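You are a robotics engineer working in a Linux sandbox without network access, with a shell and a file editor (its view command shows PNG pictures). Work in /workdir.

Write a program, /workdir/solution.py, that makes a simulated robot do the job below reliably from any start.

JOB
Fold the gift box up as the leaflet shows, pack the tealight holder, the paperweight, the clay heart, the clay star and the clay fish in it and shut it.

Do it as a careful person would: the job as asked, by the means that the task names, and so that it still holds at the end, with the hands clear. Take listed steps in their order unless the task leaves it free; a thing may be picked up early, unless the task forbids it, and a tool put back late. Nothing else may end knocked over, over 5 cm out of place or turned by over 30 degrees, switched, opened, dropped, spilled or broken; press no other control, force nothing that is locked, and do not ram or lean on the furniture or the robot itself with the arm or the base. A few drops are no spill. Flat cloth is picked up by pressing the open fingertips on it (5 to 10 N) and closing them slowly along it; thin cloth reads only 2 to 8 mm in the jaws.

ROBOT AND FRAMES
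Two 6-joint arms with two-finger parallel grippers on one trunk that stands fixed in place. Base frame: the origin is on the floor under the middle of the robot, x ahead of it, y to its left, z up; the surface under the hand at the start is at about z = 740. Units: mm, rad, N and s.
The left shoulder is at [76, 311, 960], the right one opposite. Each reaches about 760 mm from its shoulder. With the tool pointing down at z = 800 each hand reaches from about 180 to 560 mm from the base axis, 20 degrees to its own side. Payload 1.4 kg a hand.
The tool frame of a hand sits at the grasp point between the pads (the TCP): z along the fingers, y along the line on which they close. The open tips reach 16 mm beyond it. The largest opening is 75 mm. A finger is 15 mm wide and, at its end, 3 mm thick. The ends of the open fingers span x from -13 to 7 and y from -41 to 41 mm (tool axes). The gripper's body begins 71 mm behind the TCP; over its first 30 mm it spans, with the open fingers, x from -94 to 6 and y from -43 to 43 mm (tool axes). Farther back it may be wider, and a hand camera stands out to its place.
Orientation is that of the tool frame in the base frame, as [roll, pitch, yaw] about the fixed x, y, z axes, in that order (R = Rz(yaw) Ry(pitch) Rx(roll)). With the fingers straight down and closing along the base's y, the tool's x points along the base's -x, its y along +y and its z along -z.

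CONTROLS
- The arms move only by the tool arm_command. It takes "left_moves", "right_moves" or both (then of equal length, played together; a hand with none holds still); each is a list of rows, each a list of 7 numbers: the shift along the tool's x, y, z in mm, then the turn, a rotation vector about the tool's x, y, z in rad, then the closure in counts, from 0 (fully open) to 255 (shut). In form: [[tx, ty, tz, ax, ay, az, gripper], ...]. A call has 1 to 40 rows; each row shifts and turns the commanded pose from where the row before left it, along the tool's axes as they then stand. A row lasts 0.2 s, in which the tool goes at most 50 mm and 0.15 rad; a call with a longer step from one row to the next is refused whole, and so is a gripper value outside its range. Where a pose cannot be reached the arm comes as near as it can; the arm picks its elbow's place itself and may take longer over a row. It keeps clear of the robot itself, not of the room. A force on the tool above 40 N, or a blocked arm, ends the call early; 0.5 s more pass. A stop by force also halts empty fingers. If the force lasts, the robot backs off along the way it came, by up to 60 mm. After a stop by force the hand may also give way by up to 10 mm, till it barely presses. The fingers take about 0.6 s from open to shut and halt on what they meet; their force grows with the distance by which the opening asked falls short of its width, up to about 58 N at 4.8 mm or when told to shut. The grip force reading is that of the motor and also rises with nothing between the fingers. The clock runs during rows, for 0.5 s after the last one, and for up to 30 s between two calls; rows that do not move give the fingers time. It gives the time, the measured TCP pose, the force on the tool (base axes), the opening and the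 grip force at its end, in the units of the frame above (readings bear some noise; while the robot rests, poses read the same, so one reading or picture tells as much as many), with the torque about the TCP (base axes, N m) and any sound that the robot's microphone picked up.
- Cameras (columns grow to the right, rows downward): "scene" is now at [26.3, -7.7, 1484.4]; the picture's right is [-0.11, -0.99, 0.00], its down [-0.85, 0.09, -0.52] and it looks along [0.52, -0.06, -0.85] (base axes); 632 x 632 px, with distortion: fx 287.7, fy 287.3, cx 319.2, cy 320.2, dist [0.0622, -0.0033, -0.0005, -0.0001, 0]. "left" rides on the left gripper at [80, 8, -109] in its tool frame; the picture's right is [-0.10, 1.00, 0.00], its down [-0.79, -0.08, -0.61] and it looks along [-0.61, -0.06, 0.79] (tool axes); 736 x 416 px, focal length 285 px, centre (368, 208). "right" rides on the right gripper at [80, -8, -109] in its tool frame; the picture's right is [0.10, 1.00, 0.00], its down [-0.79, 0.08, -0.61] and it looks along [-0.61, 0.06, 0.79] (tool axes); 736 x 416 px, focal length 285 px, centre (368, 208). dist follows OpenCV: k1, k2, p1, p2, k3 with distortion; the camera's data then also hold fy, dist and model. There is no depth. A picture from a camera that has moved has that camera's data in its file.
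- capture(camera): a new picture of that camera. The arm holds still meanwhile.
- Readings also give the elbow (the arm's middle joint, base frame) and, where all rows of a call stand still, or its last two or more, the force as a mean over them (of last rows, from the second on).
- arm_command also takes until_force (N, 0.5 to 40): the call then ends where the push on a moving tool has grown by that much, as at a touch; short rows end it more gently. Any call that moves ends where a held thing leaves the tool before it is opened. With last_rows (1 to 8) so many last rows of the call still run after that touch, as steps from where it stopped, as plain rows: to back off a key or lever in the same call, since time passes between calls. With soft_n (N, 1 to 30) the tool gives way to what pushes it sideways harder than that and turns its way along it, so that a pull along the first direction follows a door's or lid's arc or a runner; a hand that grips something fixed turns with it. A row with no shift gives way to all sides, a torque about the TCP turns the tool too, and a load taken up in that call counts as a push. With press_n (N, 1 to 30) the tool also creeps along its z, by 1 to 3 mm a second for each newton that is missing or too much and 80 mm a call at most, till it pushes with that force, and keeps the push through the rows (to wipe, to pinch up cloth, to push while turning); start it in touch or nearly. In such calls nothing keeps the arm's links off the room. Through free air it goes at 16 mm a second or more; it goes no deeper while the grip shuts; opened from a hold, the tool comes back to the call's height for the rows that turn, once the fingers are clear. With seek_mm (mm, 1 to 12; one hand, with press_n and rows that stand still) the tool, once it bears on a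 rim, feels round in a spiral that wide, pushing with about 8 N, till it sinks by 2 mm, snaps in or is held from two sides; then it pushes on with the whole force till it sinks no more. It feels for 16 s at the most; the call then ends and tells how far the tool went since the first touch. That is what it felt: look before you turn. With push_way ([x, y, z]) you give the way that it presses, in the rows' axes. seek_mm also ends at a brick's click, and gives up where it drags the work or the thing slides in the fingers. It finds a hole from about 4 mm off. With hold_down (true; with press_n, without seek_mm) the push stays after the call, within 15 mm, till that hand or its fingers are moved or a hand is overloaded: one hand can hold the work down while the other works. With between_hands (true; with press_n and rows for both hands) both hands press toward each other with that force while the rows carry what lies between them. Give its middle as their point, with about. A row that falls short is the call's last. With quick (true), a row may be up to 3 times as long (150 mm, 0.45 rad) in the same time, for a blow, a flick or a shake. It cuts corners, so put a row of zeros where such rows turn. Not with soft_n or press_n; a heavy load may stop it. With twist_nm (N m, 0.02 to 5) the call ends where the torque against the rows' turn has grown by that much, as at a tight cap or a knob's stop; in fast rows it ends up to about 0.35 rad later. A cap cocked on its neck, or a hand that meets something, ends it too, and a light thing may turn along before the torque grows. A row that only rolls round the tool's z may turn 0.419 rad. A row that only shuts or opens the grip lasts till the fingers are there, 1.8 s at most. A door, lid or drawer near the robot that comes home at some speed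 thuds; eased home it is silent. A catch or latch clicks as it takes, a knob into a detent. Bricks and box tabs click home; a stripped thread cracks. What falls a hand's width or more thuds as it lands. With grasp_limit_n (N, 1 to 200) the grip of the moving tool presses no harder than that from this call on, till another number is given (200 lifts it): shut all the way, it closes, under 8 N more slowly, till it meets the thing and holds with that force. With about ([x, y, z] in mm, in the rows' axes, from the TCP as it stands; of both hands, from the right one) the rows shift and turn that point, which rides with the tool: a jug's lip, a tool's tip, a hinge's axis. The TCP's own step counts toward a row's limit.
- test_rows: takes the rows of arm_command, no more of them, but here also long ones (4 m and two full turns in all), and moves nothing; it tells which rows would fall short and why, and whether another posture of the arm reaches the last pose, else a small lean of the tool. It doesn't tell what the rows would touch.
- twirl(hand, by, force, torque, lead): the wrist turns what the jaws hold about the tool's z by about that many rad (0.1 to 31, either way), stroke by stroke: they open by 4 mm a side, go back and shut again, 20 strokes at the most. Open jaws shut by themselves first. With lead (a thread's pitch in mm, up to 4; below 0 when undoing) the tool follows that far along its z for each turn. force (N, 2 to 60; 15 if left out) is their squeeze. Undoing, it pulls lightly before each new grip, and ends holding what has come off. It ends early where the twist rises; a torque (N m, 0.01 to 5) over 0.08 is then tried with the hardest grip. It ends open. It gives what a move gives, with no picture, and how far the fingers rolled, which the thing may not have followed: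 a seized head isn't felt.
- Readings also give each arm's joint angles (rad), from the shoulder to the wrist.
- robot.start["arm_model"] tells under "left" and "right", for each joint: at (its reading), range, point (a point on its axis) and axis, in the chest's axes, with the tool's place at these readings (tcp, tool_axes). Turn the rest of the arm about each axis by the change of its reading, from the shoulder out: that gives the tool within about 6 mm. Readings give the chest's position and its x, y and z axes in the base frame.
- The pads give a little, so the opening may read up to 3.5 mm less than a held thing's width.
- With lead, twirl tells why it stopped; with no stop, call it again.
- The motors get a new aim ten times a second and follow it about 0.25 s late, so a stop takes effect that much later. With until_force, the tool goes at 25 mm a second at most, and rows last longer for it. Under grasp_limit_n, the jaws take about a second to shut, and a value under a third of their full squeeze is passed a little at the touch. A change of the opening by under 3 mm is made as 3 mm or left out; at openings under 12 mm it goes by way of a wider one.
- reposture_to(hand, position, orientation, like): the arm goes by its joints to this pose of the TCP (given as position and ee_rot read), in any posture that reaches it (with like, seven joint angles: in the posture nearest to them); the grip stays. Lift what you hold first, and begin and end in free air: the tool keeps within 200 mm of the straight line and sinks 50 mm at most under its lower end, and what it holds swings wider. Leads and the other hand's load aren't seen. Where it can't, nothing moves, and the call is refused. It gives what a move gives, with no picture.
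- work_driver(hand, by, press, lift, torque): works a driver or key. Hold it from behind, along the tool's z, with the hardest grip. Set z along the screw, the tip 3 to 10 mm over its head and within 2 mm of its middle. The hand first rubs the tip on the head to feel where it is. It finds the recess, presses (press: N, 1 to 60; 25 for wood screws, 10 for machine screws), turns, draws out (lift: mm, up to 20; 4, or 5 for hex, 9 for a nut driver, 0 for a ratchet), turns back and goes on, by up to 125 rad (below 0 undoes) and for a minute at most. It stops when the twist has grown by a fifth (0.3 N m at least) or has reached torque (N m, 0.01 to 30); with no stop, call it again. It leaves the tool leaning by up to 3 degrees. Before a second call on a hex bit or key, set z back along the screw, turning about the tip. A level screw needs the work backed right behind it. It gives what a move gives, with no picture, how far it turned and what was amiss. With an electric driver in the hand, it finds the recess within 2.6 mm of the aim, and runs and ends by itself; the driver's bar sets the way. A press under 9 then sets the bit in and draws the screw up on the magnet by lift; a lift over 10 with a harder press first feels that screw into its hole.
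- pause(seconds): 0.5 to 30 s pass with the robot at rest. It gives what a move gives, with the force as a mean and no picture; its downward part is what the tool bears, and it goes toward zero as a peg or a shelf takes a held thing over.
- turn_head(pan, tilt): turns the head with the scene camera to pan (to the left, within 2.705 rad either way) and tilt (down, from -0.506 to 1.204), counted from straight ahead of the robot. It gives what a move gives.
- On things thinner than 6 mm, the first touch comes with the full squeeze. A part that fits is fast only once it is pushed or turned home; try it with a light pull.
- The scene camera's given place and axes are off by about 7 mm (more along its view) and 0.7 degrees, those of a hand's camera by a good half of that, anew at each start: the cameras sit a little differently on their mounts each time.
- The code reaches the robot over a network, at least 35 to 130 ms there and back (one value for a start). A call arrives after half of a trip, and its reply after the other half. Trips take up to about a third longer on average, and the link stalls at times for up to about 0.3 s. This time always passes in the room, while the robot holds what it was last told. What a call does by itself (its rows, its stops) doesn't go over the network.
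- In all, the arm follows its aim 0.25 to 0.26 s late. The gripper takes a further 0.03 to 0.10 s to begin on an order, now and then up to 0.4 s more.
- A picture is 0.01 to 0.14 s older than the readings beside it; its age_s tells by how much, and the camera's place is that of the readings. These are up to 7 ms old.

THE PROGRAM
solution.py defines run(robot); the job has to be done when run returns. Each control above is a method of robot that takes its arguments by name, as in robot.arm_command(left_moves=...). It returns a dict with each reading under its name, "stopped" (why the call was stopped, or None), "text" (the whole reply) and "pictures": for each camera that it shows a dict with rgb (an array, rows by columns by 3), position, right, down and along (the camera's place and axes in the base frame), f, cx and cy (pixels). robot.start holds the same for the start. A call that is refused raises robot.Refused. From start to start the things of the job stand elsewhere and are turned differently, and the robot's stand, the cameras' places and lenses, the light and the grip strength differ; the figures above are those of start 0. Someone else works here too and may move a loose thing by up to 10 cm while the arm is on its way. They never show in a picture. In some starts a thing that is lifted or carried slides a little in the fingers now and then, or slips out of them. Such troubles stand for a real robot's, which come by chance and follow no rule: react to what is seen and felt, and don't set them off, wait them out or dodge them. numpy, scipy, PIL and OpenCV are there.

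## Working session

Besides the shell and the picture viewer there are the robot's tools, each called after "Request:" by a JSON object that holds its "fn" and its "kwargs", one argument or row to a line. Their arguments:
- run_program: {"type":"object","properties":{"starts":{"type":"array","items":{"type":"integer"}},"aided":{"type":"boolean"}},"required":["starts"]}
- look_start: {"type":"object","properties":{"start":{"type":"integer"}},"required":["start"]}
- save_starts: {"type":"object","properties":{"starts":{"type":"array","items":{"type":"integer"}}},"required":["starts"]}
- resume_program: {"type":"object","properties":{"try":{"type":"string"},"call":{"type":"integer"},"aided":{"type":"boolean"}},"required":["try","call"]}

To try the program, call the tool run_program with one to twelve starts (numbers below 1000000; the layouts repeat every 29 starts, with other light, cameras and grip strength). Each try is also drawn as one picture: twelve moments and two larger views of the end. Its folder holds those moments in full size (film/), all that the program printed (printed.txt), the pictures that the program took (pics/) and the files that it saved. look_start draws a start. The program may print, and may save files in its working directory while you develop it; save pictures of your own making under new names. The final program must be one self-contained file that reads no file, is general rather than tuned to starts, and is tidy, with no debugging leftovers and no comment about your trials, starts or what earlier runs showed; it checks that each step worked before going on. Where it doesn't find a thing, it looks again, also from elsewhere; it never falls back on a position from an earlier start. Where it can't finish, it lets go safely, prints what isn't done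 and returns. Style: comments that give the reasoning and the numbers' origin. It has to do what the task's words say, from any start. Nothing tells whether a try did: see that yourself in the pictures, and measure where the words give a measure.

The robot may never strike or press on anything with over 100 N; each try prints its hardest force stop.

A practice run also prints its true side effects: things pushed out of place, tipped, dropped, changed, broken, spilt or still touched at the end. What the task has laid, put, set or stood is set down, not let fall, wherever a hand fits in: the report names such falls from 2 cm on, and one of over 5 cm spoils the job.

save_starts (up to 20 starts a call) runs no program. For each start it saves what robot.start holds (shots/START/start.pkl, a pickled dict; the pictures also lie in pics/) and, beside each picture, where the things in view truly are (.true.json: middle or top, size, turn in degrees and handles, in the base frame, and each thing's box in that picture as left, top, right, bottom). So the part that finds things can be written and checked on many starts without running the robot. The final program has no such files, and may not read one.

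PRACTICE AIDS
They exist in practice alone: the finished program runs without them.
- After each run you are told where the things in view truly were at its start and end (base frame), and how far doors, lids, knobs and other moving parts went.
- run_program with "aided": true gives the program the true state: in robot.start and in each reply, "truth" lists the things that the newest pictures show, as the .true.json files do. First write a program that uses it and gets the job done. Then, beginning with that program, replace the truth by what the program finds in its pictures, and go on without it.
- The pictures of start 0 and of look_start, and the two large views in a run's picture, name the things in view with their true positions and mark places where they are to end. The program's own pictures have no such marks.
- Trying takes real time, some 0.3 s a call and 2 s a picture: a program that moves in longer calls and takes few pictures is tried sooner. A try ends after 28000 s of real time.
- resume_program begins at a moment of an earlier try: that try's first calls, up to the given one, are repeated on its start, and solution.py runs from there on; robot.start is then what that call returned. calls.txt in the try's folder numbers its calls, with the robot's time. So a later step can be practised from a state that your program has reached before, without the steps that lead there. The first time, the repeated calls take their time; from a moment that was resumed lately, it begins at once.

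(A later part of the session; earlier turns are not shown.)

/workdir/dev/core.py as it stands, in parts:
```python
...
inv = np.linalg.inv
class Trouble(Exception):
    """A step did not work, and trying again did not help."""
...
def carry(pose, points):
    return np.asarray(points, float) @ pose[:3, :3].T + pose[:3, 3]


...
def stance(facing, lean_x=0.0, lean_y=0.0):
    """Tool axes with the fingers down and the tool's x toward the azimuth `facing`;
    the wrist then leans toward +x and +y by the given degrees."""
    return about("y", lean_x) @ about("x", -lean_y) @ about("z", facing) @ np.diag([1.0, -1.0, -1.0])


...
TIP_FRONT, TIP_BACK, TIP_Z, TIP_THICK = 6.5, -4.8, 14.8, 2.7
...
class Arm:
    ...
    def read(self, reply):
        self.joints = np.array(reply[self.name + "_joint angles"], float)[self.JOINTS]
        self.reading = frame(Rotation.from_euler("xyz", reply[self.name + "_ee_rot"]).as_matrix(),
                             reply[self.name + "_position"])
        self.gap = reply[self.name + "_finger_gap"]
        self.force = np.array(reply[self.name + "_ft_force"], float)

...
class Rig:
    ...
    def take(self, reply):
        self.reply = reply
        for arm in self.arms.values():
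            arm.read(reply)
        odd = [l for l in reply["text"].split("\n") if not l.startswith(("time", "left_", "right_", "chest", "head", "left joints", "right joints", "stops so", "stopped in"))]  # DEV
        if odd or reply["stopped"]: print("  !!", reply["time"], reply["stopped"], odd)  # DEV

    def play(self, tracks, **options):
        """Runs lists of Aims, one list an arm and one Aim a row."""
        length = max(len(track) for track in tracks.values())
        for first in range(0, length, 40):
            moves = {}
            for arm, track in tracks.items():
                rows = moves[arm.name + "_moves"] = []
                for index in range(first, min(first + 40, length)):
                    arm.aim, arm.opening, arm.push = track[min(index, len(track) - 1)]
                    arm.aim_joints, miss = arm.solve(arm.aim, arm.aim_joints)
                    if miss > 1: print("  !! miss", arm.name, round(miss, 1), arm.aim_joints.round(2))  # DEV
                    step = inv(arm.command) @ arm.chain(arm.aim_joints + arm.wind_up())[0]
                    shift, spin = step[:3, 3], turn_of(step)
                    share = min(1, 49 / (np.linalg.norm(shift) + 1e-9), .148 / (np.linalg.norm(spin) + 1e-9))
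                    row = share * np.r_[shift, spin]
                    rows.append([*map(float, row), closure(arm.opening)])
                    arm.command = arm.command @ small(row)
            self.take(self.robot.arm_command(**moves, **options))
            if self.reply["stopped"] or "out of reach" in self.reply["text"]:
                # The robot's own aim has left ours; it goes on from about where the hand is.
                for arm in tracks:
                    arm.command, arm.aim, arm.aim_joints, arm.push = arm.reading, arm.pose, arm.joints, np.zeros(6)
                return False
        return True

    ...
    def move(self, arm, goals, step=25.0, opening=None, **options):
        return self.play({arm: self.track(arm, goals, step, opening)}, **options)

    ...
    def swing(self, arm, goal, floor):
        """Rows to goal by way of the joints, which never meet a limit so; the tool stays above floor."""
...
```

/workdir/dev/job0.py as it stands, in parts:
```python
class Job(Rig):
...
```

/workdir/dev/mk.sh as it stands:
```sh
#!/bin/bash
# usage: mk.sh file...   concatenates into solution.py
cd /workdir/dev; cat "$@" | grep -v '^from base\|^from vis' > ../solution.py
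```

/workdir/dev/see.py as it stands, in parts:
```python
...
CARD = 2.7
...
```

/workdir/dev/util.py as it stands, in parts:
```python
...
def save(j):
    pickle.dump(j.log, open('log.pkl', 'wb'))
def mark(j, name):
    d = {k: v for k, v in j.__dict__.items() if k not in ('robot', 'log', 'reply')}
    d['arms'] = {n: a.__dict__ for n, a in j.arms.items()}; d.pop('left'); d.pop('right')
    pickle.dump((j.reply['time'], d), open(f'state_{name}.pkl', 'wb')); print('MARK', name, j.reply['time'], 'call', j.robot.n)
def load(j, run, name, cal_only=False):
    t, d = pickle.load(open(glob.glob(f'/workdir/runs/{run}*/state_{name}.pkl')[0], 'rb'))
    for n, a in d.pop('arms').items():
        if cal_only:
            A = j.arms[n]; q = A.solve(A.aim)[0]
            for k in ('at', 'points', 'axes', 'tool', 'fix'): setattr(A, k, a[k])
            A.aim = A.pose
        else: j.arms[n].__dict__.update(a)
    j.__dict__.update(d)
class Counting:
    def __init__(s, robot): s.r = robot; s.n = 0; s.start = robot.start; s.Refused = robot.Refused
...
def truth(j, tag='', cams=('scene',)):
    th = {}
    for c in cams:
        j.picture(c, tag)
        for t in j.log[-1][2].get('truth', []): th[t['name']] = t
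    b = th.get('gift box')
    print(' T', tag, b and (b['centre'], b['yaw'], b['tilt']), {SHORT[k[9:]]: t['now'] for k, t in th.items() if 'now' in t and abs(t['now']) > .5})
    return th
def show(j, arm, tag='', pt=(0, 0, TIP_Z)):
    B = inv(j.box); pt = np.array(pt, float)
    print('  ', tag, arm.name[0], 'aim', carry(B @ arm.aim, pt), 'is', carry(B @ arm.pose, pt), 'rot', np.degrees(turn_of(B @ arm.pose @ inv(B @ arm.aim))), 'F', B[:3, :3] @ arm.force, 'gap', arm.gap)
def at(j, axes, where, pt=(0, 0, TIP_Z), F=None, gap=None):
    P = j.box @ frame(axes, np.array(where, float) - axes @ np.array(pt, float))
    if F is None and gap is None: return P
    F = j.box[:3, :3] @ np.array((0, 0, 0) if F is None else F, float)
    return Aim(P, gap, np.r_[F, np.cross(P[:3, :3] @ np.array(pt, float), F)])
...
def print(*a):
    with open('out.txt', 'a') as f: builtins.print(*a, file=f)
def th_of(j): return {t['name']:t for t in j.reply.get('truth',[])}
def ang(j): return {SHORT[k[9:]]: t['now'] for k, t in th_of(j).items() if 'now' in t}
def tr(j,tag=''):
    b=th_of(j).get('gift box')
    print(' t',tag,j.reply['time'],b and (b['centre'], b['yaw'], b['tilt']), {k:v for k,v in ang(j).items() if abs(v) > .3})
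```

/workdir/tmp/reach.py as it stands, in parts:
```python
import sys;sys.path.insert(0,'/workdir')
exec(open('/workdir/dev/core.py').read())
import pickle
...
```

Request:
{"fn": "resume_program", "kwargs": {
  "try": "runs/007_start18",
  "call": 47,
  "aided": true
}}

```text
start 18: the program ran to its end; ended at 171 s after 45 calls; force stops 0; side effects: none; picture: runs/013_start18/film.png
truly, at the start (base frame, mm): gift box middle [412.0, 99.0, 741.0], turned -178.0 degrees; tealight holder middle [312.0, -414.0, 749.0], turned 127.0 degrees; gift box inside top [412.0, 97.0, 743.0], turned -178.0 degrees; paperweight middle [535.0, -299.0, 749.0], turned -63.0 degrees; clay heart middle [388.0, 496.0, 748.0], turned 177.0 degrees; clay star middle [292.0, 346.0, 748.0], turned -171.0 degrees; clay fish middle [554.0, 331.0, 748.0], turned 111.0 degrees; gift box right lid wing middle [307.0, -127.0, 741.0], turned to 0.0 degrees (shut 90.0, open 0.0); gift box right back ear middle [294.0, -17.0, 741.0], turned to 0.0 degrees (shut 90.0, open 0.0); gift box lid middle [419.0, -121.0, 741.0], turned to 0.0 degrees (shut 90.0, open 0.0); gift box back wall middle [416.0, -14.0, 741.0], turned to -0.0 degrees (shut 90.0, open 0.0); gift box lid flap middle [422.0, -223.0, 741.0], turned to 0.0 degrees (shut 90.0, open 0.0); gift box right side middle [290.0, 95.0, 741.0], turned to 0.0 degrees (shut 90.0, open 0.0); gift box left lid wing middle [531.0, -120.0, 741.0], turned to 0.0 degrees (shut 90.0, open 0.0); gift box left back ear middle [538.0, -9.0, 741.0], turned to 0.0 degrees (shut 90.0, open 0.0); gift box left side middle [534.0, 102.0, 741.0], turned to 0.0 degrees (shut 90.0, open 0.0)
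truly, at the end (base frame, mm): gift box middle [415.0, 99.0, 741.0], turned -178.0 degrees; tealight holder middle [312.0, -414.0, 749.0], turned 127.0 degrees; gift box inside top [415.0, 97.0, 743.0], turned -178.0 degrees; paperweight middle [535.0, -299.0, 749.0], turned -63.0 degrees; clay heart middle [388.0, 496.0, 748.0], turned 177.0 degrees; gift box right side middle [295.0, 95.0, 753.0], turned to 25.7 degrees (shut 90.0, open 0.0); gift box right back ear middle [298.0, -16.0, 753.0], turned to 0.0 degrees (shut 90.0, open 0.0); gift box right front ear middle [292.0, 208.0, 753.0], turned to -0.0 degrees (shut 90.0, open 0.0); gift box back wall middle [418.0, -13.0, 742.0], turned to 0.1 degrees (shut 90.0, open 0.0); gift box front wall middle [411.0, 211.0, 742.0], turned to 0.3 degrees (shut 90.0, open 0.0); gift box wall top middle [411.0, 240.0, 742.0], turned to -0.0 degrees (shut 90.0, open 0.0); gift box inner wall middle [410.0, 268.0, 742.0], turned to -0.0 degrees (shut 90.0, open 0.0); gift box right lid wing middle [309.0, -127.0, 742.0], turned to 0.0 degrees (shut 90.0, open 0.0); gift box left side middle [537.0, 102.0, 741.0], turned to -0.0 degrees (shut 90.0, open 0.0); gift box lid middle [421.0, -120.0, 742.0], turned to -0.1 degrees (shut 90.0, open 0.0); gift box left back ear middle [540.0, -9.0, 742.0], turned to 0.0 degrees (shut 90.0, open 0.0)
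truly, parts that move: gift box right lid wing turns from 90 (shut) to 0 (open) degrees: 0 at the start, 0 to 0 on the way, 0 at the end; gift box right back ear turns from 90 (shut) to 0 (open) degrees: 0 at the start, 0 to 0 on the way, 0 at the end; gift box lid turns from 90 (shut) to 0 (open) degrees: 0 at the start, -0.1 to 0 on the way, -0.1 at the end; gift box back wall turns from 90 (shut) to 0 (open) degrees: -0 at the start, -0 to 0.1 on the way, 0.1 at the end; gift box lid flap turns from 90 (shut) to 0 (open) degrees: 0 at the start, 0 to 0 on the way, 0 at the end; gift box right side turns from 90 (shut) to 0 (open) degrees: 0 at the start, 0 to 55.7 on the way, 25.7 at the end; gift box left lid wing turns from 90 (shut) to 0 (open) degrees: 0 at the start, 0 to 0 on the way, 0 at the end; gift box left back ear turns from 90 (shut) to 0 (open) degrees: 0 at the start, 0 to 0 on the way, 0 at the end
```

```bash
cd /workdir; dev/o
```

```text
11:06
 T hover ([412.0, 99.0, 741.0], -178.0, 0) {}
squeeze 14 28
56.9 54.1
-2 54.1 13.8 3.0 [ -98.1   -2.6 -152.2   -1.6] [-1.4 -2.9 24.7] -0.71 [412.0, 99.0, 741.0]
0 54.1 12.6 4.8 [ -97.8   -2.2 -151.9    0.4] [-1.6 -2.4 22.9] -0.7 [412.0, 99.0, 741.0]
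2 54.0 13.2 7.0 [ -96.9   -2.6 -150.7    1.6] [-0.5 -3.7 25.1] -0.75 [412.0, 99.0, 741.0]
4 53.9 12.6 8.8 [ -96.    -1.9 -149.6    3.8] [-0.6 -2.4 24.3] -0.74 [412.0, 99.0, 741.0]
6 53.9 12.4 11.3 [ -94.7   -1.5 -148.     6.1] [-1.5 -1.2 24.7] -0.69 [412.0, 99.0, 741.0]
8 53.7 11.4 13.6 [ -93.9   -1.6 -146.7    7.9] [-2.  -1.9 24.3] -0.69 [412.0, 99.0, 741.0]
10 53.5 11.6 15.1 [ -93.    -1.3 -145.5    9.3] [-2.7 -0.8 24.6] -0.7 [412.0, 99.0, 741.0]
12 53.5 10.4 17.4 [ -92.5   -1.5 -144.5   11.1] [-1.1 -2.  23.8] -0.66 [412.0, 99.0, 741.0]
14 53.2 10.1 19.5 [ -91.9   -1.5 -143.3   12.5] [-2.8 -1.6 25.4] -0.67 [412.0, 99.0, 741.0]
16 53.2 9.4 21.5 [ -91.6   -1.4 -142.5   14.1] [-1.6 -1.3 23.1] -0.56 [412.0, 99.0, 741.0]
18 53.1 8.8 23.6 [ -91.1   -1.1 -141.4   16.1] [-2.3 -0.5 22.7] -0.59 [412.0, 99.0, 741.0]
20 52.0 10.2 25.7 [ -91.3   -1.4 -139.8   17.4] [ 0.1 -2.7 23.4] -0.43 [412.0, 99.0, 741.0]
22 51.9 9.6 27.4 [ -91.    -1.6 -138.9   18.4] [-3.8 -0.1 25.2] -0.54 [412.0, 99.0, 741.0]
24 51.8 8.7 29.8 [ -90.6   -1.5 -137.6   20.4] [-1.3 -0.4 22.4] -0.39 [412.0, 99.0, 741.0]
26 38.2 0.1 9.9 [ -93.3   -1.4 -127.5   15.6] [ 2.4 -3.3 21.4] -0.07 [413.0, 99.0, 741.0]
 t rel 124.5 ([413.0, 99.0, 741.0], -178.0, 0) {'ns': 9.9}
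squeeze 14 28
52.2 48.4
-2 48.1 14.3 14.9 [-102.2   -2.7 -150.3   -0.9] [-2.5 -2.1 25.8] -0.54 [414.0, 99.0, 741.0]
1 48.1 13.7 17.5 [-101.3   -2.2 -149.2    1.6] [-2.9 -1.3 25.8] -0.63 [414.0, 99.0, 741.0]
4 48.0 13.4 20.5 [-100.5   -2.  -148.1    4. ] [-1.9 -1.4 23.6] -0.58 [414.0, 99.0, 741.0]
7 47.9 12.8 23.3 [ -98.6   -1.3 -145.8    6.9] [-2.  -2.  24.5] -0.57 [414.0, 99.0, 741.0]
10 47.9 12.5 26.1 [ -97.5   -1.5 -144.3    8.7] [-1.4 -2.3 24.4] -0.59 [414.0, 99.0, 741.0]
13 47.7 12.0 29.2 [ -96.6   -1.2 -142.7   11.3] [-1.3 -1.6 23.6] -0.52 [414.0, 99.0, 741.0]
16 47.5 12.1 32.4 [ -95.9   -1.1 -141.1   13.7] [-1.5 -4.  25.4] -0.53 [414.0, 99.0, 741.0]
19 47.5 10.5 35.2 [ -95.5   -1.4 -139.9   15.5] [-2.  -0.8 24.3] -0.47 [414.0, 99.0, 741.0]
22 47.4 10.1 38.2 [ -94.4   -1.8 -137.8   17.3] [-2.4 -0.9 24.1] -0.46 [414.0, 99.0, 741.0]
25 47.2 9.7 41.1 [ -94.    -1.7 -136.3   19.3] [-2.   0.  24.5] -0.34 [414.0, 99.0, 741.0]
28 47.2 9.0 44.4 [ -93.3   -1.7 -134.3   21.6] [-2.6  0.2 23.2] -0.28 [414.0, 99.0, 741.0]
31 46.9 8.5 47.1 [ -92.9   -2.1 -132.5   23. ] [-3.  -0.5 24.5] -0.34 [414.0, 99.0, 741.0]
34 46.6 13.4 50.2 [ -92.3   -2.1 -130.3   24.8] [-2.7 -0.2 22.8] -0.25 [415.0, 99.0, 741.0]
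37 46.6 12.9 52.8 [ -92.2   -2.5 -129.    26. ] [-5.7  2.5 24.5] -0.28 [415.0, 99.0, 741.0]
40 46.5 13.0 55.7 [ -91.4   -3.1 -126.7   27.2] [-3.6  0.1 25.3] -0.16 [415.0, 99.0, 741.0]
 t rel 150.2 ([415.0, 99.0, 741.0], -178.0, 0) {'ns': 25.7}
 t  170.8 ([415.0, 99.0, 741.0], -178.0, 0) {'ns': 25.7}
```

```bash
cd /workdir; cat > dev/e8.py <<'E'
def run(robot):
    j=Job(Counting(robot));L,R=j.left,j.right;load(j,'007','cal',True)
    j.box[:2,3]=(415,99)
    H=stance(250,0,-25);hp=(TIP_FRONT,0,TIP_Z);hx=(-30,-50)
    p=(0,-37.5,TIP_Z);y=40;A=stance(90,-8,20)
    j.move(L,[at(j,stance(90,30,0),(-120,0,70),p),at(j,A,(-160,y,60),p)],30,opening=75)
    j.move(R,j.swing(R,at(j,H,(*hx,60),hp),800),40,opening=0)
    j.move(R,[at(j,H,(*hx,10),hp),at(j,H,(*hx,2),hp),at(j,H,(*hx,0),hp,F=(0,0,-15))],10);show(j,R,'hold',hp)
    def arc(a,r=42): return at(j,A,(-96.5-r*np.cos(np.radians(a))-1.4*np.sin(np.radians(a)),y,1.4+r*np.sin(np.radians(a))),p)
    truth(j,'',('left','scene'))
    j.move(L,[at(j,A,(-152,y,15),p),at(j,A,(-143,y,15),p)],10);tr(j)
    def out(): j.move(L,[arc(90,75),at(j,A,(-152,y,60),p)],25)
    for a in (40,55,70,90): j.move(L,arc(a),10);tr(j,a);show(j,L,'',p)
    j.move(L,[arc(70),arc(45),arc(30,46)],10);tr(j,'back')
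    j.move(L,[arc(45),arc(70),arc(90)],10);tr(j,'again');j.take(robot.pause(seconds=15));tr(j)
    j.move(L,[arc(70),arc(45),arc(30,46)],10);tr(j,'back')
    for top in (110,130,150,170):
        j.move(L,[arc(a) for a in range(50,top+1,20)],10);tr(j,top);show(j,L,'',p);truth(j,str(top),('left',))
        j.move(L,[arc(a) for a in range(top,49,-20)],10);tr(j,'back')
    truth(j,'',('left','scene'))
    save(j)
E
dev/mk.sh core.py see.py job0.py util.py e8.py
```

```text
(no output)
```

Request:
{"fn": "resume_program", "kwargs": {
  "try": "runs/013_start18",
  "call": 45,
  "aided": true
}}

```text
start 18: the program ran to its end; ended at 125 s after 28 calls; force stops 0; side effects: none; picture: runs/014_start18/film.png
truly, at the start (base frame, mm): gift box middle [412.0, 99.0, 741.0], turned -178.0 degrees; tealight holder middle [312.0, -414.0, 749.0], turned 127.0 degrees; gift box inside top [412.0, 97.0, 743.0], turned -178.0 degrees; paperweight middle [535.0, -299.0, 749.0], turned -63.0 degrees; clay heart middle [388.0, 496.0, 748.0], turned 177.0 degrees; clay star middle [292.0, 346.0, 748.0], turned -171.0 degrees; clay fish middle [554.0, 331.0, 748.0], turned 111.0 degrees; gift box right lid wing middle [307.0, -127.0, 741.0], turned to 0.0 degrees (shut 90.0, open 0.0); gift box right back ear middle [294.0, -17.0, 741.0], turned to 0.0 degrees (shut 90.0, open 0.0); gift box lid middle [419.0, -121.0, 741.0], turned to 0.0 degrees (shut 90.0, open 0.0); gift box back wall middle [416.0, -14.0, 741.0], turned to -0.0 degrees (shut 90.0, open 0.0); gift box lid flap middle [422.0, -223.0, 741.0], turned to 0.0 degrees (shut 90.0, open 0.0); gift box right side middle [290.0, 95.0, 741.0], turned to 0.0 degrees (shut 90.0, open 0.0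); gift box left lid wing middle [531.0, -120.0, 741.0], turned to 0.0 degrees (shut 90.0, open 0.0); gift box left back ear middle [538.0, -9.0, 741.0], turned to 0.0 degrees (shut 90.0, open 0.0); gift box left side middle [534.0, 102.0, 741.0], turned to 0.0 degrees (shut 90.0, open 0.0)
truly, at the end (base frame, mm): gift box middle [412.0, 99.0, 741.0], turned -178.0 degrees; gift box inside top [412.0, 97.0, 743.0], turned -178.0 degrees; paperweight middle [535.0, -299.0, 749.0], turned -63.0 degrees; clay heart middle [388.0, 496.0, 748.0], turned 177.0 degrees; clay star middle [292.0, 346.0, 748.0], turned -171.0 degrees; clay fish middle [554.0, 331.0, 748.0], turned 111.0 degrees; gift box right side middle [290.0, 95.0, 741.0], turned to 0.0 degrees (shut 90.0, open 0.0); gift box right back ear middle [294.0, -17.0, 741.0], turned to 0.0 degrees (shut 90.0, open 0.0); gift box right front ear middle [287.0, 207.0, 741.0], turned to -0.0 degrees (shut 90.0, open 0.0); gift box front wall middle [409.0, 211.0, 741.0], turned to -0.0 degrees (shut 90.0, open 0.0); gift box back wall middle [416.0, -14.0, 741.0], turned to -0.0 degrees (shut 90.0, open 0.0); gift box wall top middle [408.0, 240.0, 741.0], turned to -0.0 degrees (shut 90.0, open 0.0); gift box right lid wing middle [307.0, -127.0, 741.0], turned to 0.0 degrees (shut 90.0, open 0.0); gift box inner wall middle [407.0, 268.0, 741.0], turned to -0.0 degrees (shut 90.0, open 0.0); gift box lid middle [419.0, -121.0, 741.0], turned to 0.0 degrees (shut 90.0, open 0.0); gift box left side middle [534.0, 102.0, 741.0], turned to 0.0 degrees (shut 90.0, open 0.0)
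truly, parts that move: gift box right lid wing turns from 90 (shut) to 0 (open) degrees: 0 at the start, 0 to 0 on the way, 0 at the end; gift box right back ear turns from 90 (shut) to 0 (open) degrees: 0 at the start, 0 to 0 on the way, 0 at the end; gift box lid turns from 90 (shut) to 0 (open) degrees: 0 at the start, 0 to 0 on the way, 0 at the end; gift box back wall turns from 90 (shut) to 0 (open) degrees: -0 at the start, -0 to -0 on the way, -0 at the end; gift box lid flap turns from 90 (shut) to 0 (open) degrees: 0 at the start, 0 to 0 on the way, 0 at the end; gift box right side turns from 90 (shut) to 0 (open) degrees: 0 at the start, 0 to 0 on the way, 0 at the end; gift box left lid wing turns from 90 (shut) to 0 (open) degrees: 0 at the start, 0 to 0 on the way, 0 at the end; gift box left back ear turns from 90 (shut) to 0 (open) degrees: 0 at the start, 0 to 0 on the way, 0 at the end
```

```bash
cd /workdir; dev/o; tail -3 runs/013*/calls.txt | cut -c1-150
```

```text
11:10
  !! 93.5 None ['left hand out of reach, approached as far as the arm can: row 17 (row 17: the arm would meet the other arm; short by 13.0 mm and 0.07 rad)']
  !! 94.4 None ['right hand out of reach, approached as far as the arm can: row 1 (row 1: the arm would meet the other arm; short by 3.0 mm and 0.105 rad)']
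  !! 95.8 None ['right hand out of reach, approached as far as the arm can: row 4 (row 4: the arm would meet the other arm; short by 6.0 mm and 0.087 rad)']
   hold r aim [-103.8  -77.8   74.9] is [-103.8  -77.8   74.9] rot [-0. -0.  0.] F [-2.1 -0.6  1.9] gap 0.0
 T  ([412.0, 99.0, 741.0], -178.0, 0) {}
  !! 96.8 None ['left hand out of reach, approached as far as the arm can: row 1 (row 1: the arm would meet the other arm; short by 5.0 mm and 0.087 rad)']
 t  96.8 ([412.0, 99.0, 741.0], -178.0, 0) {}
  !! 97.5 None ['left hand out of reach, approached as far as the arm can: row 1 (row 1: the arm would meet the other arm; short by 4.0 mm and 0.087 rad)']
 t 40 97.5 ([412.0, 99.0, 741.0], -178.0, 0) {}
    l aim [-114.1   15.6   71.1] is [-114.1   15.6   71.1] rot [ 0. -0. -0.] F [2.9 2.2 0.1] gap 74.8
  !! 98.3 None ['left hand out of reach, approached as far as the arm can: row 1 (row 1: the arm would meet the other arm; short by 3.0 mm and 0.087 rad)']
 t 55 98.3 ([412.0, 99.0, 741.0], -178.0, 0) {}
    l aim [-114.2   15.6   71.1] is [-114.2   15.6   71.1] rot [ 0. -0. -0.] F [ 2.   1.9 -0.5] gap 74.8
  !! 99.1 None ['left hand out of reach, approached as far as the arm can: row 1 (row 1: the arm would meet the other arm; short by 3.0 mm and 0.087 rad)']
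 t 70 99.1 ([412.0, 99.0, 741.0], -178.0, 0) {}
    l aim [-114.2   15.6   71.1] is [-114.2   15.6   71.1] rot [-0. -0. -0.] F [ 2.3  1.5 -0.3] gap 74.8
  !! 99.9 None ['left hand out of reach, approached as far as the arm can: row 1 (row 1: the arm would meet the other arm; short by 4.0 mm and 0.087 rad)']
 t 90 99.9 ([412.0, 99.0, 741.0], -178.0, 0) {}
    l aim [-114.2   15.6   71.1] is [-114.2   15.6   71.1] rot [-0. -0.  0.] F [ 2.7  2.  -0.3] gap 74.8
  !! 100.7 None ['left hand out of reach, approached as far as the arm can: row 1 (row 1: the arm would meet the other arm; short by 3.0 mm and 0.087 rad)']
 t back 100.7 ([412.0, 99.0, 741.0], -178.0, 0) {}
  !! 101.5 None ['left hand out of reach, approached as far as the arm can: row 1 (row 1: the arm would meet the other arm; short by 3.0 mm and 0.087 rad)']
 t again 101.5 ([412.0, 99.0, 741.0], -178.0, 0) {}
 t  117.1 ([412.0, 99.0, 741.0], -178.0, 0) {}
  !! 117.9 None ['left hand out of reach, approached as far as the arm can: row 1 (row 1: the arm would meet the other arm; short by 3.0 mm and 0.087 rad)']
 t back 117.9 ([412.0, 99.0, 741.0], -178.0, 0) {}
  !! 118.7 None ['left hand out of reach, approached as far as the arm can: row 1 (row 1: the arm would meet the other arm; short by 3.0 mm and 0.087 rad)']
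 t 110 118.7 ([412.0, 99.0, 741.0], -178.0, 0) {}
    l aim [-114.6   15.4   71.2] is [-114.6   15.4   71.2] rot [ 0. -0.  0.] F [ 2.6  2.7 -0.1] gap 74.8
 T 110 ([412.0, 99.0, 741.0], -178.0, 0) {}
  !! 119.6 None ['left hand out of reach, approached as far as the arm can: row 1 (row 1: the arm would meet the other arm; short by 5.0 mm and 0.087 rad)']
 t back 119.6 ([412.0, 99.0, 741.0], -178.0, 0) {}
  !! 120.4 None ['left hand out of reach, approached as far as the arm can: row 1 (row 1: the arm would meet the other arm; short by 3.0 mm and 0.087 rad)']
 t 130 120.4 ([412.0, 99.0, 741.0], -178.0, 0) {}
    l aim [-114.6   15.4   71.2] is [-114.6   15.4   71.2] rot [ 0. -0.  0.] F [1.2 2.2 0. ] gap 74.8
 T 130 ([412.0, 99.0, 741.0], -178.0, 0) {}
  !! 121.3 None ['left hand out of reach, approached as far as the arm can: row 1 (row 1: the arm would meet the other arm; short by 6.0 mm and 0.087 rad)']
 t back 121.3 ([412.0, 99.0, 741.0], -178.0, 0) {}
  !! 122.1 None ['left hand out of reach, approached as far as the arm can: row 1 (row 1: the arm would meet the other arm; short by 3.0 mm and 0.087 rad)']
 t 150 122.1 ([412.0, 99.0, 741.0], -178.0, 0) {}
    l aim [-114.6   15.4   71.2] is [-114.6   15.4   71.2] rot [ 0. -0.  0.] F [ 2.   2.3 -0.9] gap 74.8
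 T 150 ([412.0, 99.0, 741.0], -178.0, 0) {}
  !! 123.2 None ['left hand out of reach, approached as far as the arm can: row 2 (row 2: the arm would meet the other arm; short by 8.0 mm and 0.087 rad)']
 t back 123.2 ([412.0, 99.0, 741.0], -178.0, 0) {}
  !! 124.1 None ['left hand out of reach, approached as far as the arm can: row 1 (row 1: the arm would meet the other arm; short by 4.0 mm and 0.087 rad)']
 t 170 124.1 ([412.0, 99.0, 741.0], -178.0, 0) {}
    l aim [-112.2   14.9   66.6] is [-112.2   14.9   66.6] rot [-0.  0. -0.] F [ 2.6 -0.4 -0.2] gap 74.8
 T 170 ([412.0, 99.0, 741.0], -178.0, 0) {}
  !! 125.0 None ['left hand out of reach, approached as far as the arm can: row 1 (row 1: the arm would meet the other arm; short by 10.0 mm and 0.105 rad)']
 t back 125.0 ([412.0, 99.0, 741.0], -178.0, 0) {}
 T  ([412.0, 99.0, 741.0], -178.0, 0) {}
90 148.4 s arm_command
91 150.2 s arm_command
92 170.8 s pause
```

```bash
cd /workdir; python3 - <<'E'
s=open('dev/core.py').read()
s=s.replace("""                # The robot's own aim has left ours""","""                self.fails = getattr(self, "fails", 0) + 1  # DEV
                if self.fails > 2: save(self); raise Trouble("DEV abort")  # DEV
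                # The robot's own aim has left ours""")
open('dev/core.py','w').write(s)
s=open('dev/util.py').read()
s=s.replace("pickle.dump((j.reply['time'], d)","d['calls'] = j.robot.n; pickle.dump((j.reply['time'], d)").replace("    j.__dict__.update(d)\n","    j.__dict__.update(d); j.robot.n = d.get('calls', 47); j.fails = 0\n")
open('dev/util.py','w').write(s)
E
dev/mk.sh core.py see.py job0.py util.py e8.py
```

```text
(no output)
```

Request:
{"fn": "resume_program", "kwargs": {
  "try": "runs/013_start18",
  "call": 92,
  "aided": true
}}

```text
start 18: the program crashed; ended at 220 s after 21 calls; force stops 0; side effects: gift is still touched; picture: runs/015_start18/film.png
truly, at the start (base frame, mm): gift box middle [412.0, 99.0, 741.0], turned -178.0 degrees; tealight holder middle [312.0, -414.0, 749.0], turned 127.0 degrees; gift box inside top [412.0, 97.0, 743.0], turned -178.0 degrees; paperweight middle [535.0, -299.0, 749.0], turned -63.0 degrees; clay heart middle [388.0, 496.0, 748.0], turned 177.0 degrees; clay star middle [292.0, 346.0, 748.0], turned -171.0 degrees; clay fish middle [554.0, 331.0, 748.0], turned 111.0 degrees; gift box right lid wing middle [307.0, -127.0, 741.0], turned to 0.0 degrees (shut 90.0, open 0.0); gift box right back ear middle [294.0, -17.0, 741.0], turned to 0.0 degrees (shut 90.0, open 0.0); gift box lid middle [419.0, -121.0, 741.0], turned to 0.0 degrees (shut 90.0, open 0.0); gift box back wall middle [416.0, -14.0, 741.0], turned to -0.0 degrees (shut 90.0, open 0.0); gift box lid flap middle [422.0, -223.0, 741.0], turned to 0.0 degrees (shut 90.0, open 0.0); gift box right side middle [290.0, 95.0, 741.0], turned to 0.0 degrees (shut 90.0, open 0.0); gift box left lid wing middle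 [531.0, -120.0, 741.0], turned to 0.0 degrees (shut 90.0, open 0.0); gift box left back ear middle [538.0, -9.0, 741.0], turned to 0.0 degrees (shut 90.0, open 0.0); gift box left side middle [534.0, 102.0, 741.0], turned to 0.0 degrees (shut 90.0, open 0.0)
truly, at the end (base frame, mm): gift box middle [421.0, 93.0, 741.0], turned -178.0 degrees; tealight holder middle [312.0, -414.0, 749.0], turned 127.0 degrees; gift box inside top [421.0, 91.0, 743.0], turned -178.0 degrees; paperweight middle [535.0, -299.0, 749.0], turned -63.0 degrees; clay heart middle [388.0, 496.0, 748.0], turned 177.0 degrees; clay star middle [292.0, 346.0, 748.0], turned -171.0 degrees; gift box back wall middle [424.0, -19.0, 741.0], turned to 0.1 degrees (shut 90.0, open 0.0); gift box right side middle [301.0, 90.0, 752.0], turned to 23.0 degrees (shut 90.0, open 0.0); gift box right front ear middle [298.0, 202.0, 751.0], turned to -0.0 degrees (shut 90.0, open 0.0); gift box right back ear middle [304.0, -22.0, 751.0], turned to 0.0 degrees (shut 90.0, open 0.0); gift box front wall middle [418.0, 205.0, 742.0], turned to 0.2 degrees (shut 90.0, open 0.0); gift box wall top middle [418.0, 234.0, 742.0], turned to -0.0 degrees (shut 90.0, open 0.0); gift box inner wall middle [417.0, 263.0, 742.0], turned to -0.0 degrees (shut 90.0, open 0.0); gift box left back ear middle [546.0, -15.0, 742.0], turned to 0.1 degrees (shut 90.0, open 0.0); gift box lid middle [427.0, -126.0, 742.0], turned to -0.1 degrees (shut 90.0, open 0.0); gift box left side middle [543.0, 96.0, 742.0], turned to 0.1 degrees (shut 90.0, open 0.0)
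truly, parts that move: gift box right lid wing turns from 90 (shut) to 0 (open) degrees: 0 at the start, 0 to 0 on the way, 0 at the end; gift box right back ear turns from 90 (shut) to 0 (open) degrees: 0 at the start, 0 to 0 on the way, 0 at the end; gift box lid turns from 90 (shut) to 0 (open) degrees: 0 at the start, -0.1 to 0 on the way, -0.1 at the end; gift box back wall turns from 90 (shut) to 0 (open) degrees: -0 at the start, -0 to 0.1 on the way, 0.1 at the end; gift box lid flap turns from 90 (shut) to 0 (open) degrees: 0 at the start, 0 to 0 on the way, 0 at the end; gift box right side turns from 90 (shut) to 0 (open) degrees: 0 at the start, 0 to 55.7 on the way, 23 at the end; gift box left lid wing turns from 90 (shut) to 0 (open) degrees: 0 at the start, 0 to 0 on the way, 0 at the end; gift box left back ear turns from 90 (shut) to 0 (open) degrees: 0 at the start, 0 to 0.1 on the way, 0.1 at the end
Traceback (most recent call last):
  File "solution.py", line 619, in run
    j.move(L,[arc(a) for a in range(50,top+1,20)],10);tr(j,top);show(j,L,'',p);truth(j,str(top),('left',))
    ~~~~~~^^^^^^^^^^^^^^^^^^^^^^^^^^^^^^^^^^^^^^^^^^^
  File "solution.py", line 252, in move
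    return self.play({arm: self.track(arm, goals, step, opening)}, **options)
           ~~~~~~~~~^^^^^^^^^^^^^^^^^^^^^^^^^^^^^^^^^^^^^^^^^^^^^^^^^^^^^^^^^
  File "solution.py", line 228, in play
    if self.fails > 2: save(self); raise Trouble("DEV abort")  # DEV
                                   ^^^^^^^^^^^^^^^^^^^^^^^^^^
<run_path>.Trouble: DEV abort
```

```bash
cd /workdir; dev/o
```

```text
11:13
   hold r aim [-30. -50.  -0.] is [-35.3 -54.4   0.3] rot [-1.2  0.4  0.2] F [-2.6 -3.  14.1] gap 0.0
 T  ([415.0, 99.0, 741.0], -178.0, 0) {'ns': 25.7}
 t  184.2 ([415.0, 99.0, 741.0], -178.0, 0) {'ns': 25.5}
 t 40 185.2 ([415.0, 99.0, 741.0], -178.0, 0) {'ns': 33.9}
    l aim [-129.6   40.    28.4] is [-139.2   44.3   25.9] rot [0.1 1.9 0.1] F [-2.  -0.4 -2. ] gap 74.5
 t 55 186.2 ([415.0, 99.0, 741.0], -178.0, 0) {'ns': 39.3}
    l aim [-121.7   40.    35.8] is [-136.4   45.3   31.7] rot [ 0.6  2.6 -0.1] F [-5.3  1.2 -1.6] gap 74.7
 t 70 187.2 ([415.0, 99.0, 741.0], -178.0, 0) {'ns': 26.3}
    l aim [-112.2   40.    40.9] is [-133.9   48.3   37. ] rot [ 1.   3.8 -1.2] F [-5.7  1.2 -1. ] gap 74.2
 t 90 188.2 ([416.0, 98.0, 741.0], -178.0, 0) {'ns': 26.3}
    l aim [-97.9  40.   43.4] is [-129.    50.7   40. ] rot [ 1.8  5.1 -2.5] F [-10.1   1.8   0.8] gap 74.0
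 t back 190.0 ([416.0, 98.0, 741.0], -178.0, 0) {'ns': 23.4}
 t again 191.8 ([417.0, 97.0, 741.0], -178.0, 0) {'ns': 23.3}
 t  207.3 ([417.0, 97.0, 741.0], -178.0, 0) {'ns': 23.3}
 t back 209.1 ([417.0, 97.0, 741.0], -178.0, 0) {'ns': 23.3}
 t 110 211.3 ([421.0, 93.0, 741.0], -179.0, 0) {'ns': 23.0}
    l aim [-83.5  40.   40.9] is [-120.8   49.9   41.5] rot [ 1.2  6.4 -4.3] F [-13.    2.2   5.7] gap 73.5
 T 110 ([421.0, 93.0, 741.0], -179.0, 0) {'ns': 23.0}
 t back 213.4 ([421.0, 93.0, 741.0], -178.0, 0) {'ns': 23.0}
  !! 215.8 None ['left hand out of reach, approached as far as the arm can: row 9 (row 9: the arm would meet the other arm; short by 7.0 mm and 0.0 rad)']
 t 130 215.8 ([421.0, 93.0, 741.0], -178.0, 0) {'ns': 23.0}
    l aim [-85.6  41.6  44.2] is [-85.6  41.6  44.2] rot [-0.  0. -0.] F [-6.8  4.1  4.2] gap 74.0
 T 130 ([421.0, 93.0, 741.0], -178.0, 0) {'ns': 23.0}
  !! 216.7 None ['left hand out of reach, approached as far as the arm can: row 1 (row 1: the arm would meet the other arm; short by 8.0 mm and 0.017 rad)']
 t back 216.7 ([421.0, 93.0, 741.0], -178.0, 0) {'ns': 23.0}
  !! 219.5 None ['left hand out of reach, approached as far as the arm can: row 11 (row 11: the arm would meet the other arm; short by 5.0 mm and 0.0 rad)']
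    ~~~~~~^^^^^^^^^^^^^^^^^^^^^^^^^^^^^^^^^^^^^^^^^^^
  File "solution.py", line 252, in move
    return self.play({arm: self.track(arm, goals, step, opening)}, **options)
           ~~~~~~~~~^^^^^^^^^^^^^^^^^^^^^^^^^^^^^^^^^^^^^^^^^^^^^^^^^^^^^^^^^
  File "solution.py", line 228, in play
    if self.fails > 2: save(self); raise Trouble("DEV abort")  # DEV
                                   ^^^^^^^^^^^^^^^^^^^^^^^^^^
<run_path>.Trouble: DEV abort
```

```bash
cd /workdir; ls runs/015*/film; python3 -c "
from PIL import Image
print(Image.open('runs/015_start18/film.png').size)"
```

```text
00_90s.png
01_95s.png
02_108s.png
03_114s.png
04_121s.png
05_128s.png
06_143s.png
07_171s.png
08_182s.png
09_182s.png
10_220s.png
11_220s.png
(1280, 1000)
```

View /workdir/runs/015_start18/film.png

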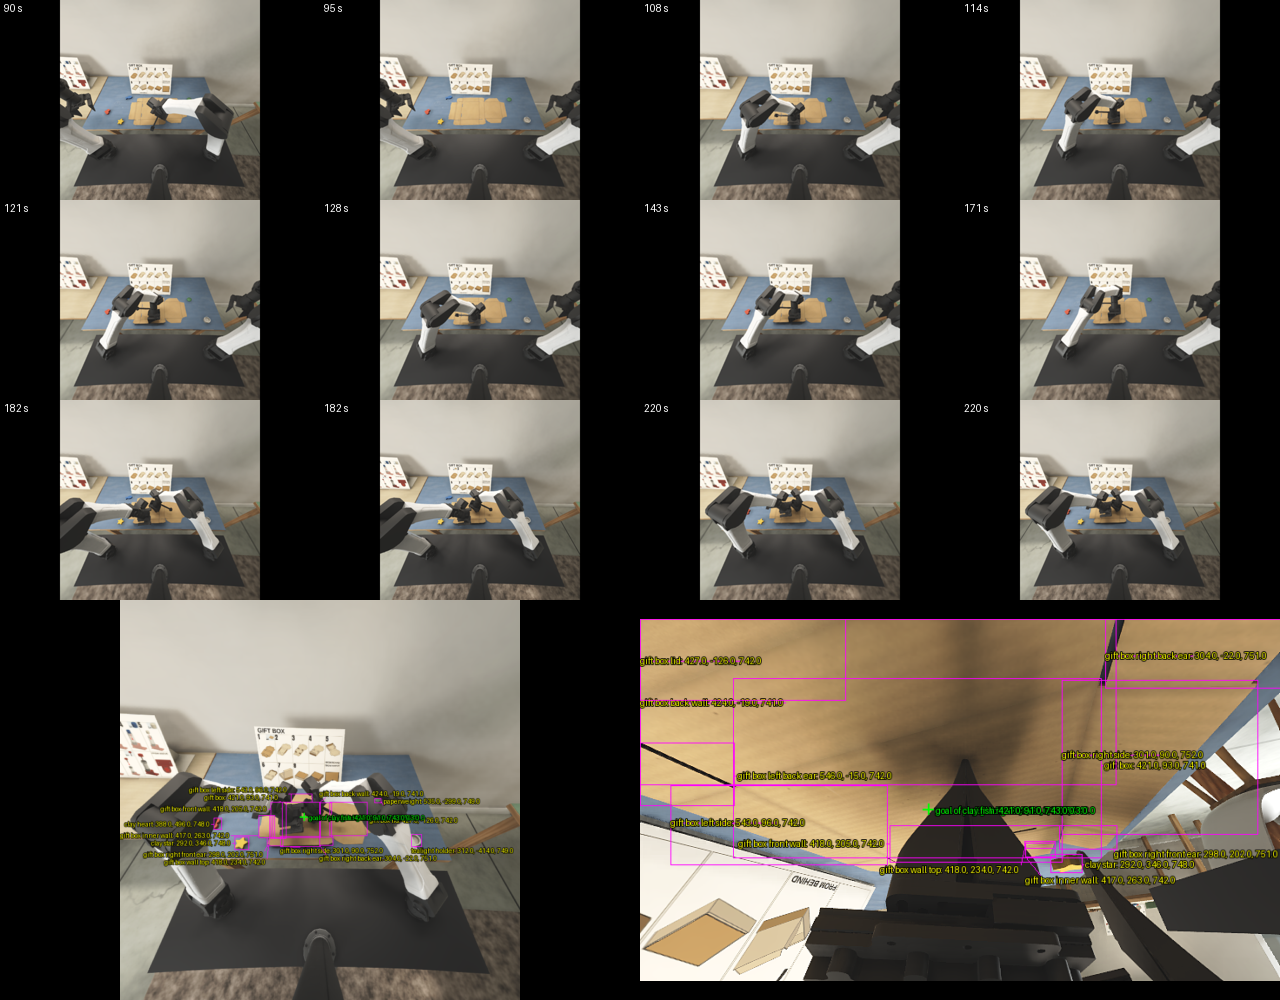

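```bash
cd /workdir; cat > dev/e8.py <<'E'
def run(robot):
    j=Job(Counting(robot));L,R=j.left,j.right;load(j,'007','cal',True);j.robot.n=92
    j.box[:2,3]=(415,99);y=0
    def P(lean,x,z=CARD,F=None,gap=75,w=75):
        return at(j,stance(90,lean,0),(x,y,z),(0,w/2,TIP_Z),F=F,gap=gap)
    def pr(t): print(t,L.gap,j.reply['left_finger_force'],ang(j).get('ns'),carry(inv(j.box)@L.pose,[(0,L.gap/2,TIP_Z),(0,-L.gap/2,TIP_Z)])[:,::2].ravel(),L.force,th_of(j)['gift box']['centre'])
    j.move(L,[P(30,-72,50),P(0,-72,30)],30);truth(j,'',('left',))
    F=(0,0,-22)
    for x,top in ((-72,30),(-64,0)):
        j.move(L,[P(0,x,10),P(0,x),P(0,x,F=F)],10);pr('down')
        if top==0: break
        j.play({L:[P(0,x,F=F,gap=0,w=70)]*5},grasp_limit_n=10);pr('shut')
        for a in range(5,top+1,5):
            j.move(L,P(a,x,F=F,gap=0,w=L.gap),5);pr(a)
        j.move(L,[P(a,x),P(a,x,15),P(0,x,15)],20);pr('rel')
    d=x+96.5
    for g in (66,60,54,48,42,36):
        j.play({L:[P(0,x,F=F,gap=g,w=g)]*3},grasp_limit_n=15);pr(g)
    j.play({L:[P(0,x,F=F,gap=70,w=70)]*3});pr('rel')
    j.play({L:[P(0,x,F=F,gap=g,w=g)]*3});pr(g)
    for a in (10,20,30,38):
        g=d*np.cos(np.radians(a))+3
        j.move(L,P(a,x,F=F,gap=g,w=g),8);pr(a)
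    truth(j,'',('left',))
    for g in (g,25,21,17,13):
        j.play({L:[P(a,x,F=F,gap=g,w=g)]*3},grasp_limit_n=20);pr(g);truth(j,'',('left',))
        j.play({L:[P(a,x,F=F,gap=60,w=60)]*3});pr('rel')
    mark(j,'ns');save(j)
E
dev/mk.sh core.py see.py job0.py util.py e8.py
```

```text
(no output)
```

Request:
{"fn": "resume_program", "kwargs": {
  "try": "runs/013_start18",
  "call": 92,
  "aided": true
}}

```text
start 18: the program crashed; ended at 218 s after 38 calls; force stops 3, the hardest at 45 N; side effects: gift right side is still touched; picture: runs/016_start18/film.png
truly, at the start (base frame, mm): gift box middle [412.0, 99.0, 741.0], turned -178.0 degrees; tealight holder middle [312.0, -414.0, 749.0], turned 127.0 degrees; gift box inside top [412.0, 97.0, 743.0], turned -178.0 degrees; paperweight middle [535.0, -299.0, 749.0], turned -63.0 degrees; clay heart middle [388.0, 496.0, 748.0], turned 177.0 degrees; clay star middle [292.0, 346.0, 748.0], turned -171.0 degrees; clay fish middle [554.0, 331.0, 748.0], turned 111.0 degrees; gift box right lid wing middle [307.0, -127.0, 741.0], turned to 0.0 degrees (shut 90.0, open 0.0); gift box right back ear middle [294.0, -17.0, 741.0], turned to 0.0 degrees (shut 90.0, open 0.0); gift box lid middle [419.0, -121.0, 741.0], turned to 0.0 degrees (shut 90.0, open 0.0); gift box back wall middle [416.0, -14.0, 741.0], turned to -0.0 degrees (shut 90.0, open 0.0); gift box lid flap middle [422.0, -223.0, 741.0], turned to 0.0 degrees (shut 90.0, open 0.0); gift box right side middle [290.0, 95.0, 741.0], turned to 0.0 degrees (shut 90.0, open 0.0); gift box left lid wing middle [531.0, -120.0, 741.0], turned to 0.0 degrees (shut 90.0, open 0.0); gift box left back ear middle [538.0, -9.0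, 741.0], turned to 0.0 degrees (shut 90.0, open 0.0); gift box left side middle [534.0, 102.0, 741.0], turned to 0.0 degrees (shut 90.0, open 0.0)
truly, at the end (base frame, mm): gift box middle [447.0, 95.0, 741.0], turned -177.0 degrees; tealight holder middle [312.0, -414.0, 749.0], turned 127.0 degrees; gift box inside top [447.0, 93.0, 743.0], turned -177.0 degrees; paperweight middle [535.0, -299.0, 749.0], turned -63.0 degrees; clay heart middle [388.0, 496.0, 748.0], turned 177.0 degrees; clay fish middle [554.0, 331.0, 748.0], turned 111.0 degrees; gift box right side middle [329.0, 88.0, 754.0], turned to 29.8 degrees (shut 90.0, open 0.0); gift box right back ear middle [336.0, -23.0, 754.0], turned to 0.0 degrees (shut 90.0, open 0.0); gift box right front ear middle [322.0, 200.0, 754.0], turned to -0.0 degrees (shut 90.0, open 0.0); gift box back wall middle [454.0, -17.0, 741.0], turned to 0.0 degrees (shut 90.0, open 0.0); gift box front wall middle [441.0, 207.0, 742.0], turned to 0.4 degrees (shut 90.0, open 0.0); gift box right lid wing middle [349.0, -134.0, 742.0], turned to 0.1 degrees (shut 90.0, open 0.0); gift box left side middle [569.0, 103.0, 742.0], turned to 0.1 degrees (shut 90.0, open 0.0); gift box lid middle [460.0, -124.0, 742.0], turned to -0.0 degrees (shut 90.0, open 0.0); gift box left back ear middle [576.0, -9.0, 742.0], turned to 0.4 degrees (shut 90.0, open 0.0); gift box left lid wing middle [572.0, -120.0, 742.0], turned to -0.0 degrees (shut 90.0, open 0.0)
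truly, parts that move: gift box right lid wing turns from 90 (shut) to 0 (open) degrees: 0 at the start, 0 to 0.1 on the way, 0.1 at the end; gift box right back ear turns from 90 (shut) to 0 (open) degrees: 0 at the start, 0 to 0 on the way, 0 at the end; gift box lid turns from 90 (shut) to 0 (open) degrees: 0 at the start, -0.2 to 0 on the way, -0 at the end; gift box back wall turns from 90 (shut) to 0 (open) degrees: -0 at the start, -0 to 0.2 on the way, 0 at the end; gift box lid flap turns from 90 (shut) to 0 (open) degrees: 0 at the start, 0 to 0 on the way, 0 at the end; gift box right side turns from 90 (shut) to 0 (open) degrees: 0 at the start, 0 to 66.5 on the way, 29.8 at the end; gift box left lid wing turns from 90 (shut) to 0 (open) degrees: 0 at the start, 0 to 0 on the way, -0 at the end; gift box left back ear turns from 90 (shut) to 0 (open) degrees: 0 at the start, 0 to 0.4 on the way, 0.4 at the end
Traceback (most recent call last):
  File "solution.py", line 627, in run
    j.play({L:[P(a,x,F=F,gap=g,w=g)]*3},grasp_limit_n=20);pr(g);truth(j,'',('left',))
    ~~~~~~^^^^^^^^^^^^^^^^^^^^^^^^^^^^^^^^^^^^^^^^^^^^^^^
  File "solution.py", line 228, in play
    if self.fails > 2: save(self); raise Trouble("DEV abort")  # DEV
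                                   ^^^^^^^^^^^^^^^^^^^^^^^^^^
<run_path>.Trouble: DEV abort
```

```bash
cd /workdir; dev/o
```

```text
11:18
 T  ([415.0, 99.0, 741.0], -178.0, 0) {'ns': 25.7}
down 74.5 0.5 21.9 [ -75.5   -1.  -150.     0.4] [ 0.1 -2.5 18.9] [417.0, 99.0, 741.0]
shut 70.8 8.2 22.4 [ -76.6   -0.9 -147.4    0.5] [ 0.  -1.7 18.8] [416.0, 98.0, 741.0]
5 69.1 8.0 29.3 [ -76.5   -0.7 -145.3    5.8] [-0.5 -0.6 19.4] [416.0, 99.0, 741.0]
10 67.0 8.5 36.9 [ -75.2   -0.5 -141.2   11.3] [-0.2 -1.2 19.6] [416.0, 99.0, 741.0]
15 65.0 7.5 43.9 [ -74.5   -0.7 -137.4   15.8] [ 0.  -1.3 18.7] [416.0, 99.0, 741.0]
20 62.5 6.9 51.2 [ -74.2   -0.7 -133.1   20.1] [-0.6 -1.  19.3] [416.0, 99.0, 741.0]
25 49.9 2.2 47.8 [ -80.2   -0.5 -125.3   20.9] [-2.5  0.  19.1] [426.0, 97.0, 741.0]
30 46.2 10.2 50.3 [ -80.9   -0.8 -120.6   22.9] [-4.4 -0.1 18.5] [429.0, 97.0, 741.0]
rel 75.0 0.1 26.9 [ -69.9   13.9 -144.9   13.9] [ 2.8 -1.7 -0.4] [429.0, 97.0, 741.0]
down 75.0 0.2 26.9 [ -69.4   -1.2 -144.4    0.3] [ 1.2 -1.6 19.3] [429.0, 97.0, 741.0]
66 65.8 0.0 26.9 [ -69.6   -1.3 -135.4   -0.3] [-1.3 -2.2 19.8] [428.0, 97.0, 741.0]
60 62.1 9.6 28.4 [ -71.3   -1.2 -133.4    0.4] [-0.8 -1.4 19. ] [428.0, 97.0, 741.0]
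54 61.9 9.2 29.0 [ -70.8   -1.1 -132.7    0.9] [-1.1 -3.6 20.2] [428.0, 97.0, 741.0]
48 60.9 10.7 30.0 [ -71.3   -0.9 -132.1    1.5] [-1.9 -2.7 19.3] [428.0, 97.0, 741.0]
42 60.8 9.4 30.9 [ -70.9   -0.8 -131.7    2.3] [-2.2 -2.6 20. ] [428.0, 97.0, 741.0]
36 59.7 10.9 32.3 [ -71.3   -0.8 -130.9    3.2] [-2.  -2.9 21. ] [428.0, 97.0, 741.0]
rel 69.6 0.0 27.5 [ -74.5   -1.5 -144.     2.1] [ 1.7 -2.1 20.6] [428.0, 97.0, 741.0]
36 61.0 12.2 28.4 [ -71.7   -0.8 -132.6    3.3] [-2.4 -2.4 20.2] [428.0, 97.0, 741.0]
10 45.1 14.4 39.3 [ -79.9   -0.4 -123.6   10.7] [-4.8 -0.2 20.8] [432.0, 97.0, 741.0]
20 44.7 12.4 49.0 [ -77.8   -0.5 -118.8   17.3] [ 0.7 -3.2 17.6] [432.0, 97.0, 741.0]
30 44.2 11.0 59.2 [ -76.3   -1.3 -113.2   23.1] [-4.6  0.4 19.6] [432.0, 97.0, 741.0]
38 43.5 12.4 66.5 [ -70.4   -1.8 -103.7   26.2] [-11.    2.5  22. ] [437.0, 98.0, 741.0]
 T  ([437.0, 98.0, 741.0], -178.0, 0) {'ns': 66.5}
28.61034949221846 43.2 18.5 66.5 [ -70.5   -1.7 -103.6   26.1] [-11.    3.   22.4] [437.0, 98.0, 741.0]
 T  ([437.0, 98.0, 741.0], -178.0, 0) {'ns': 66.5}
rel 58.9 0.1 34.0 [ -69.6   -1.5 -115.3   35.7] [-1.3 -1.  19.4] [438.0, 98.0, 741.0]
25 30.9 0.0 34.0 [-68.8  -2.4 -92.7  17.2] [-6.9  0.7 20.5] [438.0, 98.0, 741.0]
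 T  ([438.0, 98.0, 741.0], -178.0, 0) {'ns': 34.0}
rel 58.5 0.0 34.0 [ -69.3   -1.3 -114.7   35.6] [ 1.6 -1.8 18.6] [438.0, 98.0, 741.0]
  !! 213.5 stopped in row 3 (left hand): the force on the tool passed its limit at 42 N (the readings are from after the stop); the commanded pose is now the measured one []
21 44.9 0.1 34.0 [ -70.2    4.3 -104.4   33.4] [-2.7  0.8  1. ] [439.0, 97.0, 741.0]
 T  ([439.0, 97.0, 741.0], -177.0, 0) {'ns': 34.0}
rel 58.5 0.0 34.0 [ -67.3   -2.1 -113.1   34.3] [-1.5 -1.5 21.4] [439.0, 97.0, 741.0]
  !! 216.1 stopped in row 3 (left hand): the force on the tool passed its limit at 41 N (the readings are from after the stop); the commanded pose is now the measured one []
17 39.8 0.0 32.8 [ -74.4    4.5 -104.5   30.3] [-1.6 -0.6  2.3] [438.0, 98.0, 741.0]
 T  ([438.0, 98.0, 741.0], -177.0, 0) {'ns': 32.8}
rel 58.3 0.1 30.9 [ -69.3   -2.3 -114.7   34.2] [-4.7  0.4 20.8] [440.0, 97.0, 741.0]
  !! 218.4 stopped in row 3 (left hand): the force on the tool passed its limit at 45 N (the readings are from after the stop); the commanded pose is now the measured one []
  File "solution.py", line 627, in run
    j.play({L:[P(a,x,F=F,gap=g,w=g)]*3},grasp_limit_n=20);pr(g);truth(j,'',('left',))
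    ~~~~~~^^^^^^^^^^^^^^^^^^^^^^^^^^^^^^^^^^^^^^^^^^^^^^^
  File "solution.py", line 228, in play
    if self.fails > 2: save(self); raise Trouble("DEV abort")  # DEV
                                   ^^^^^^^^^^^^^^^^^^^^^^^^^^
<run_path>.Trouble: DEV abort
```

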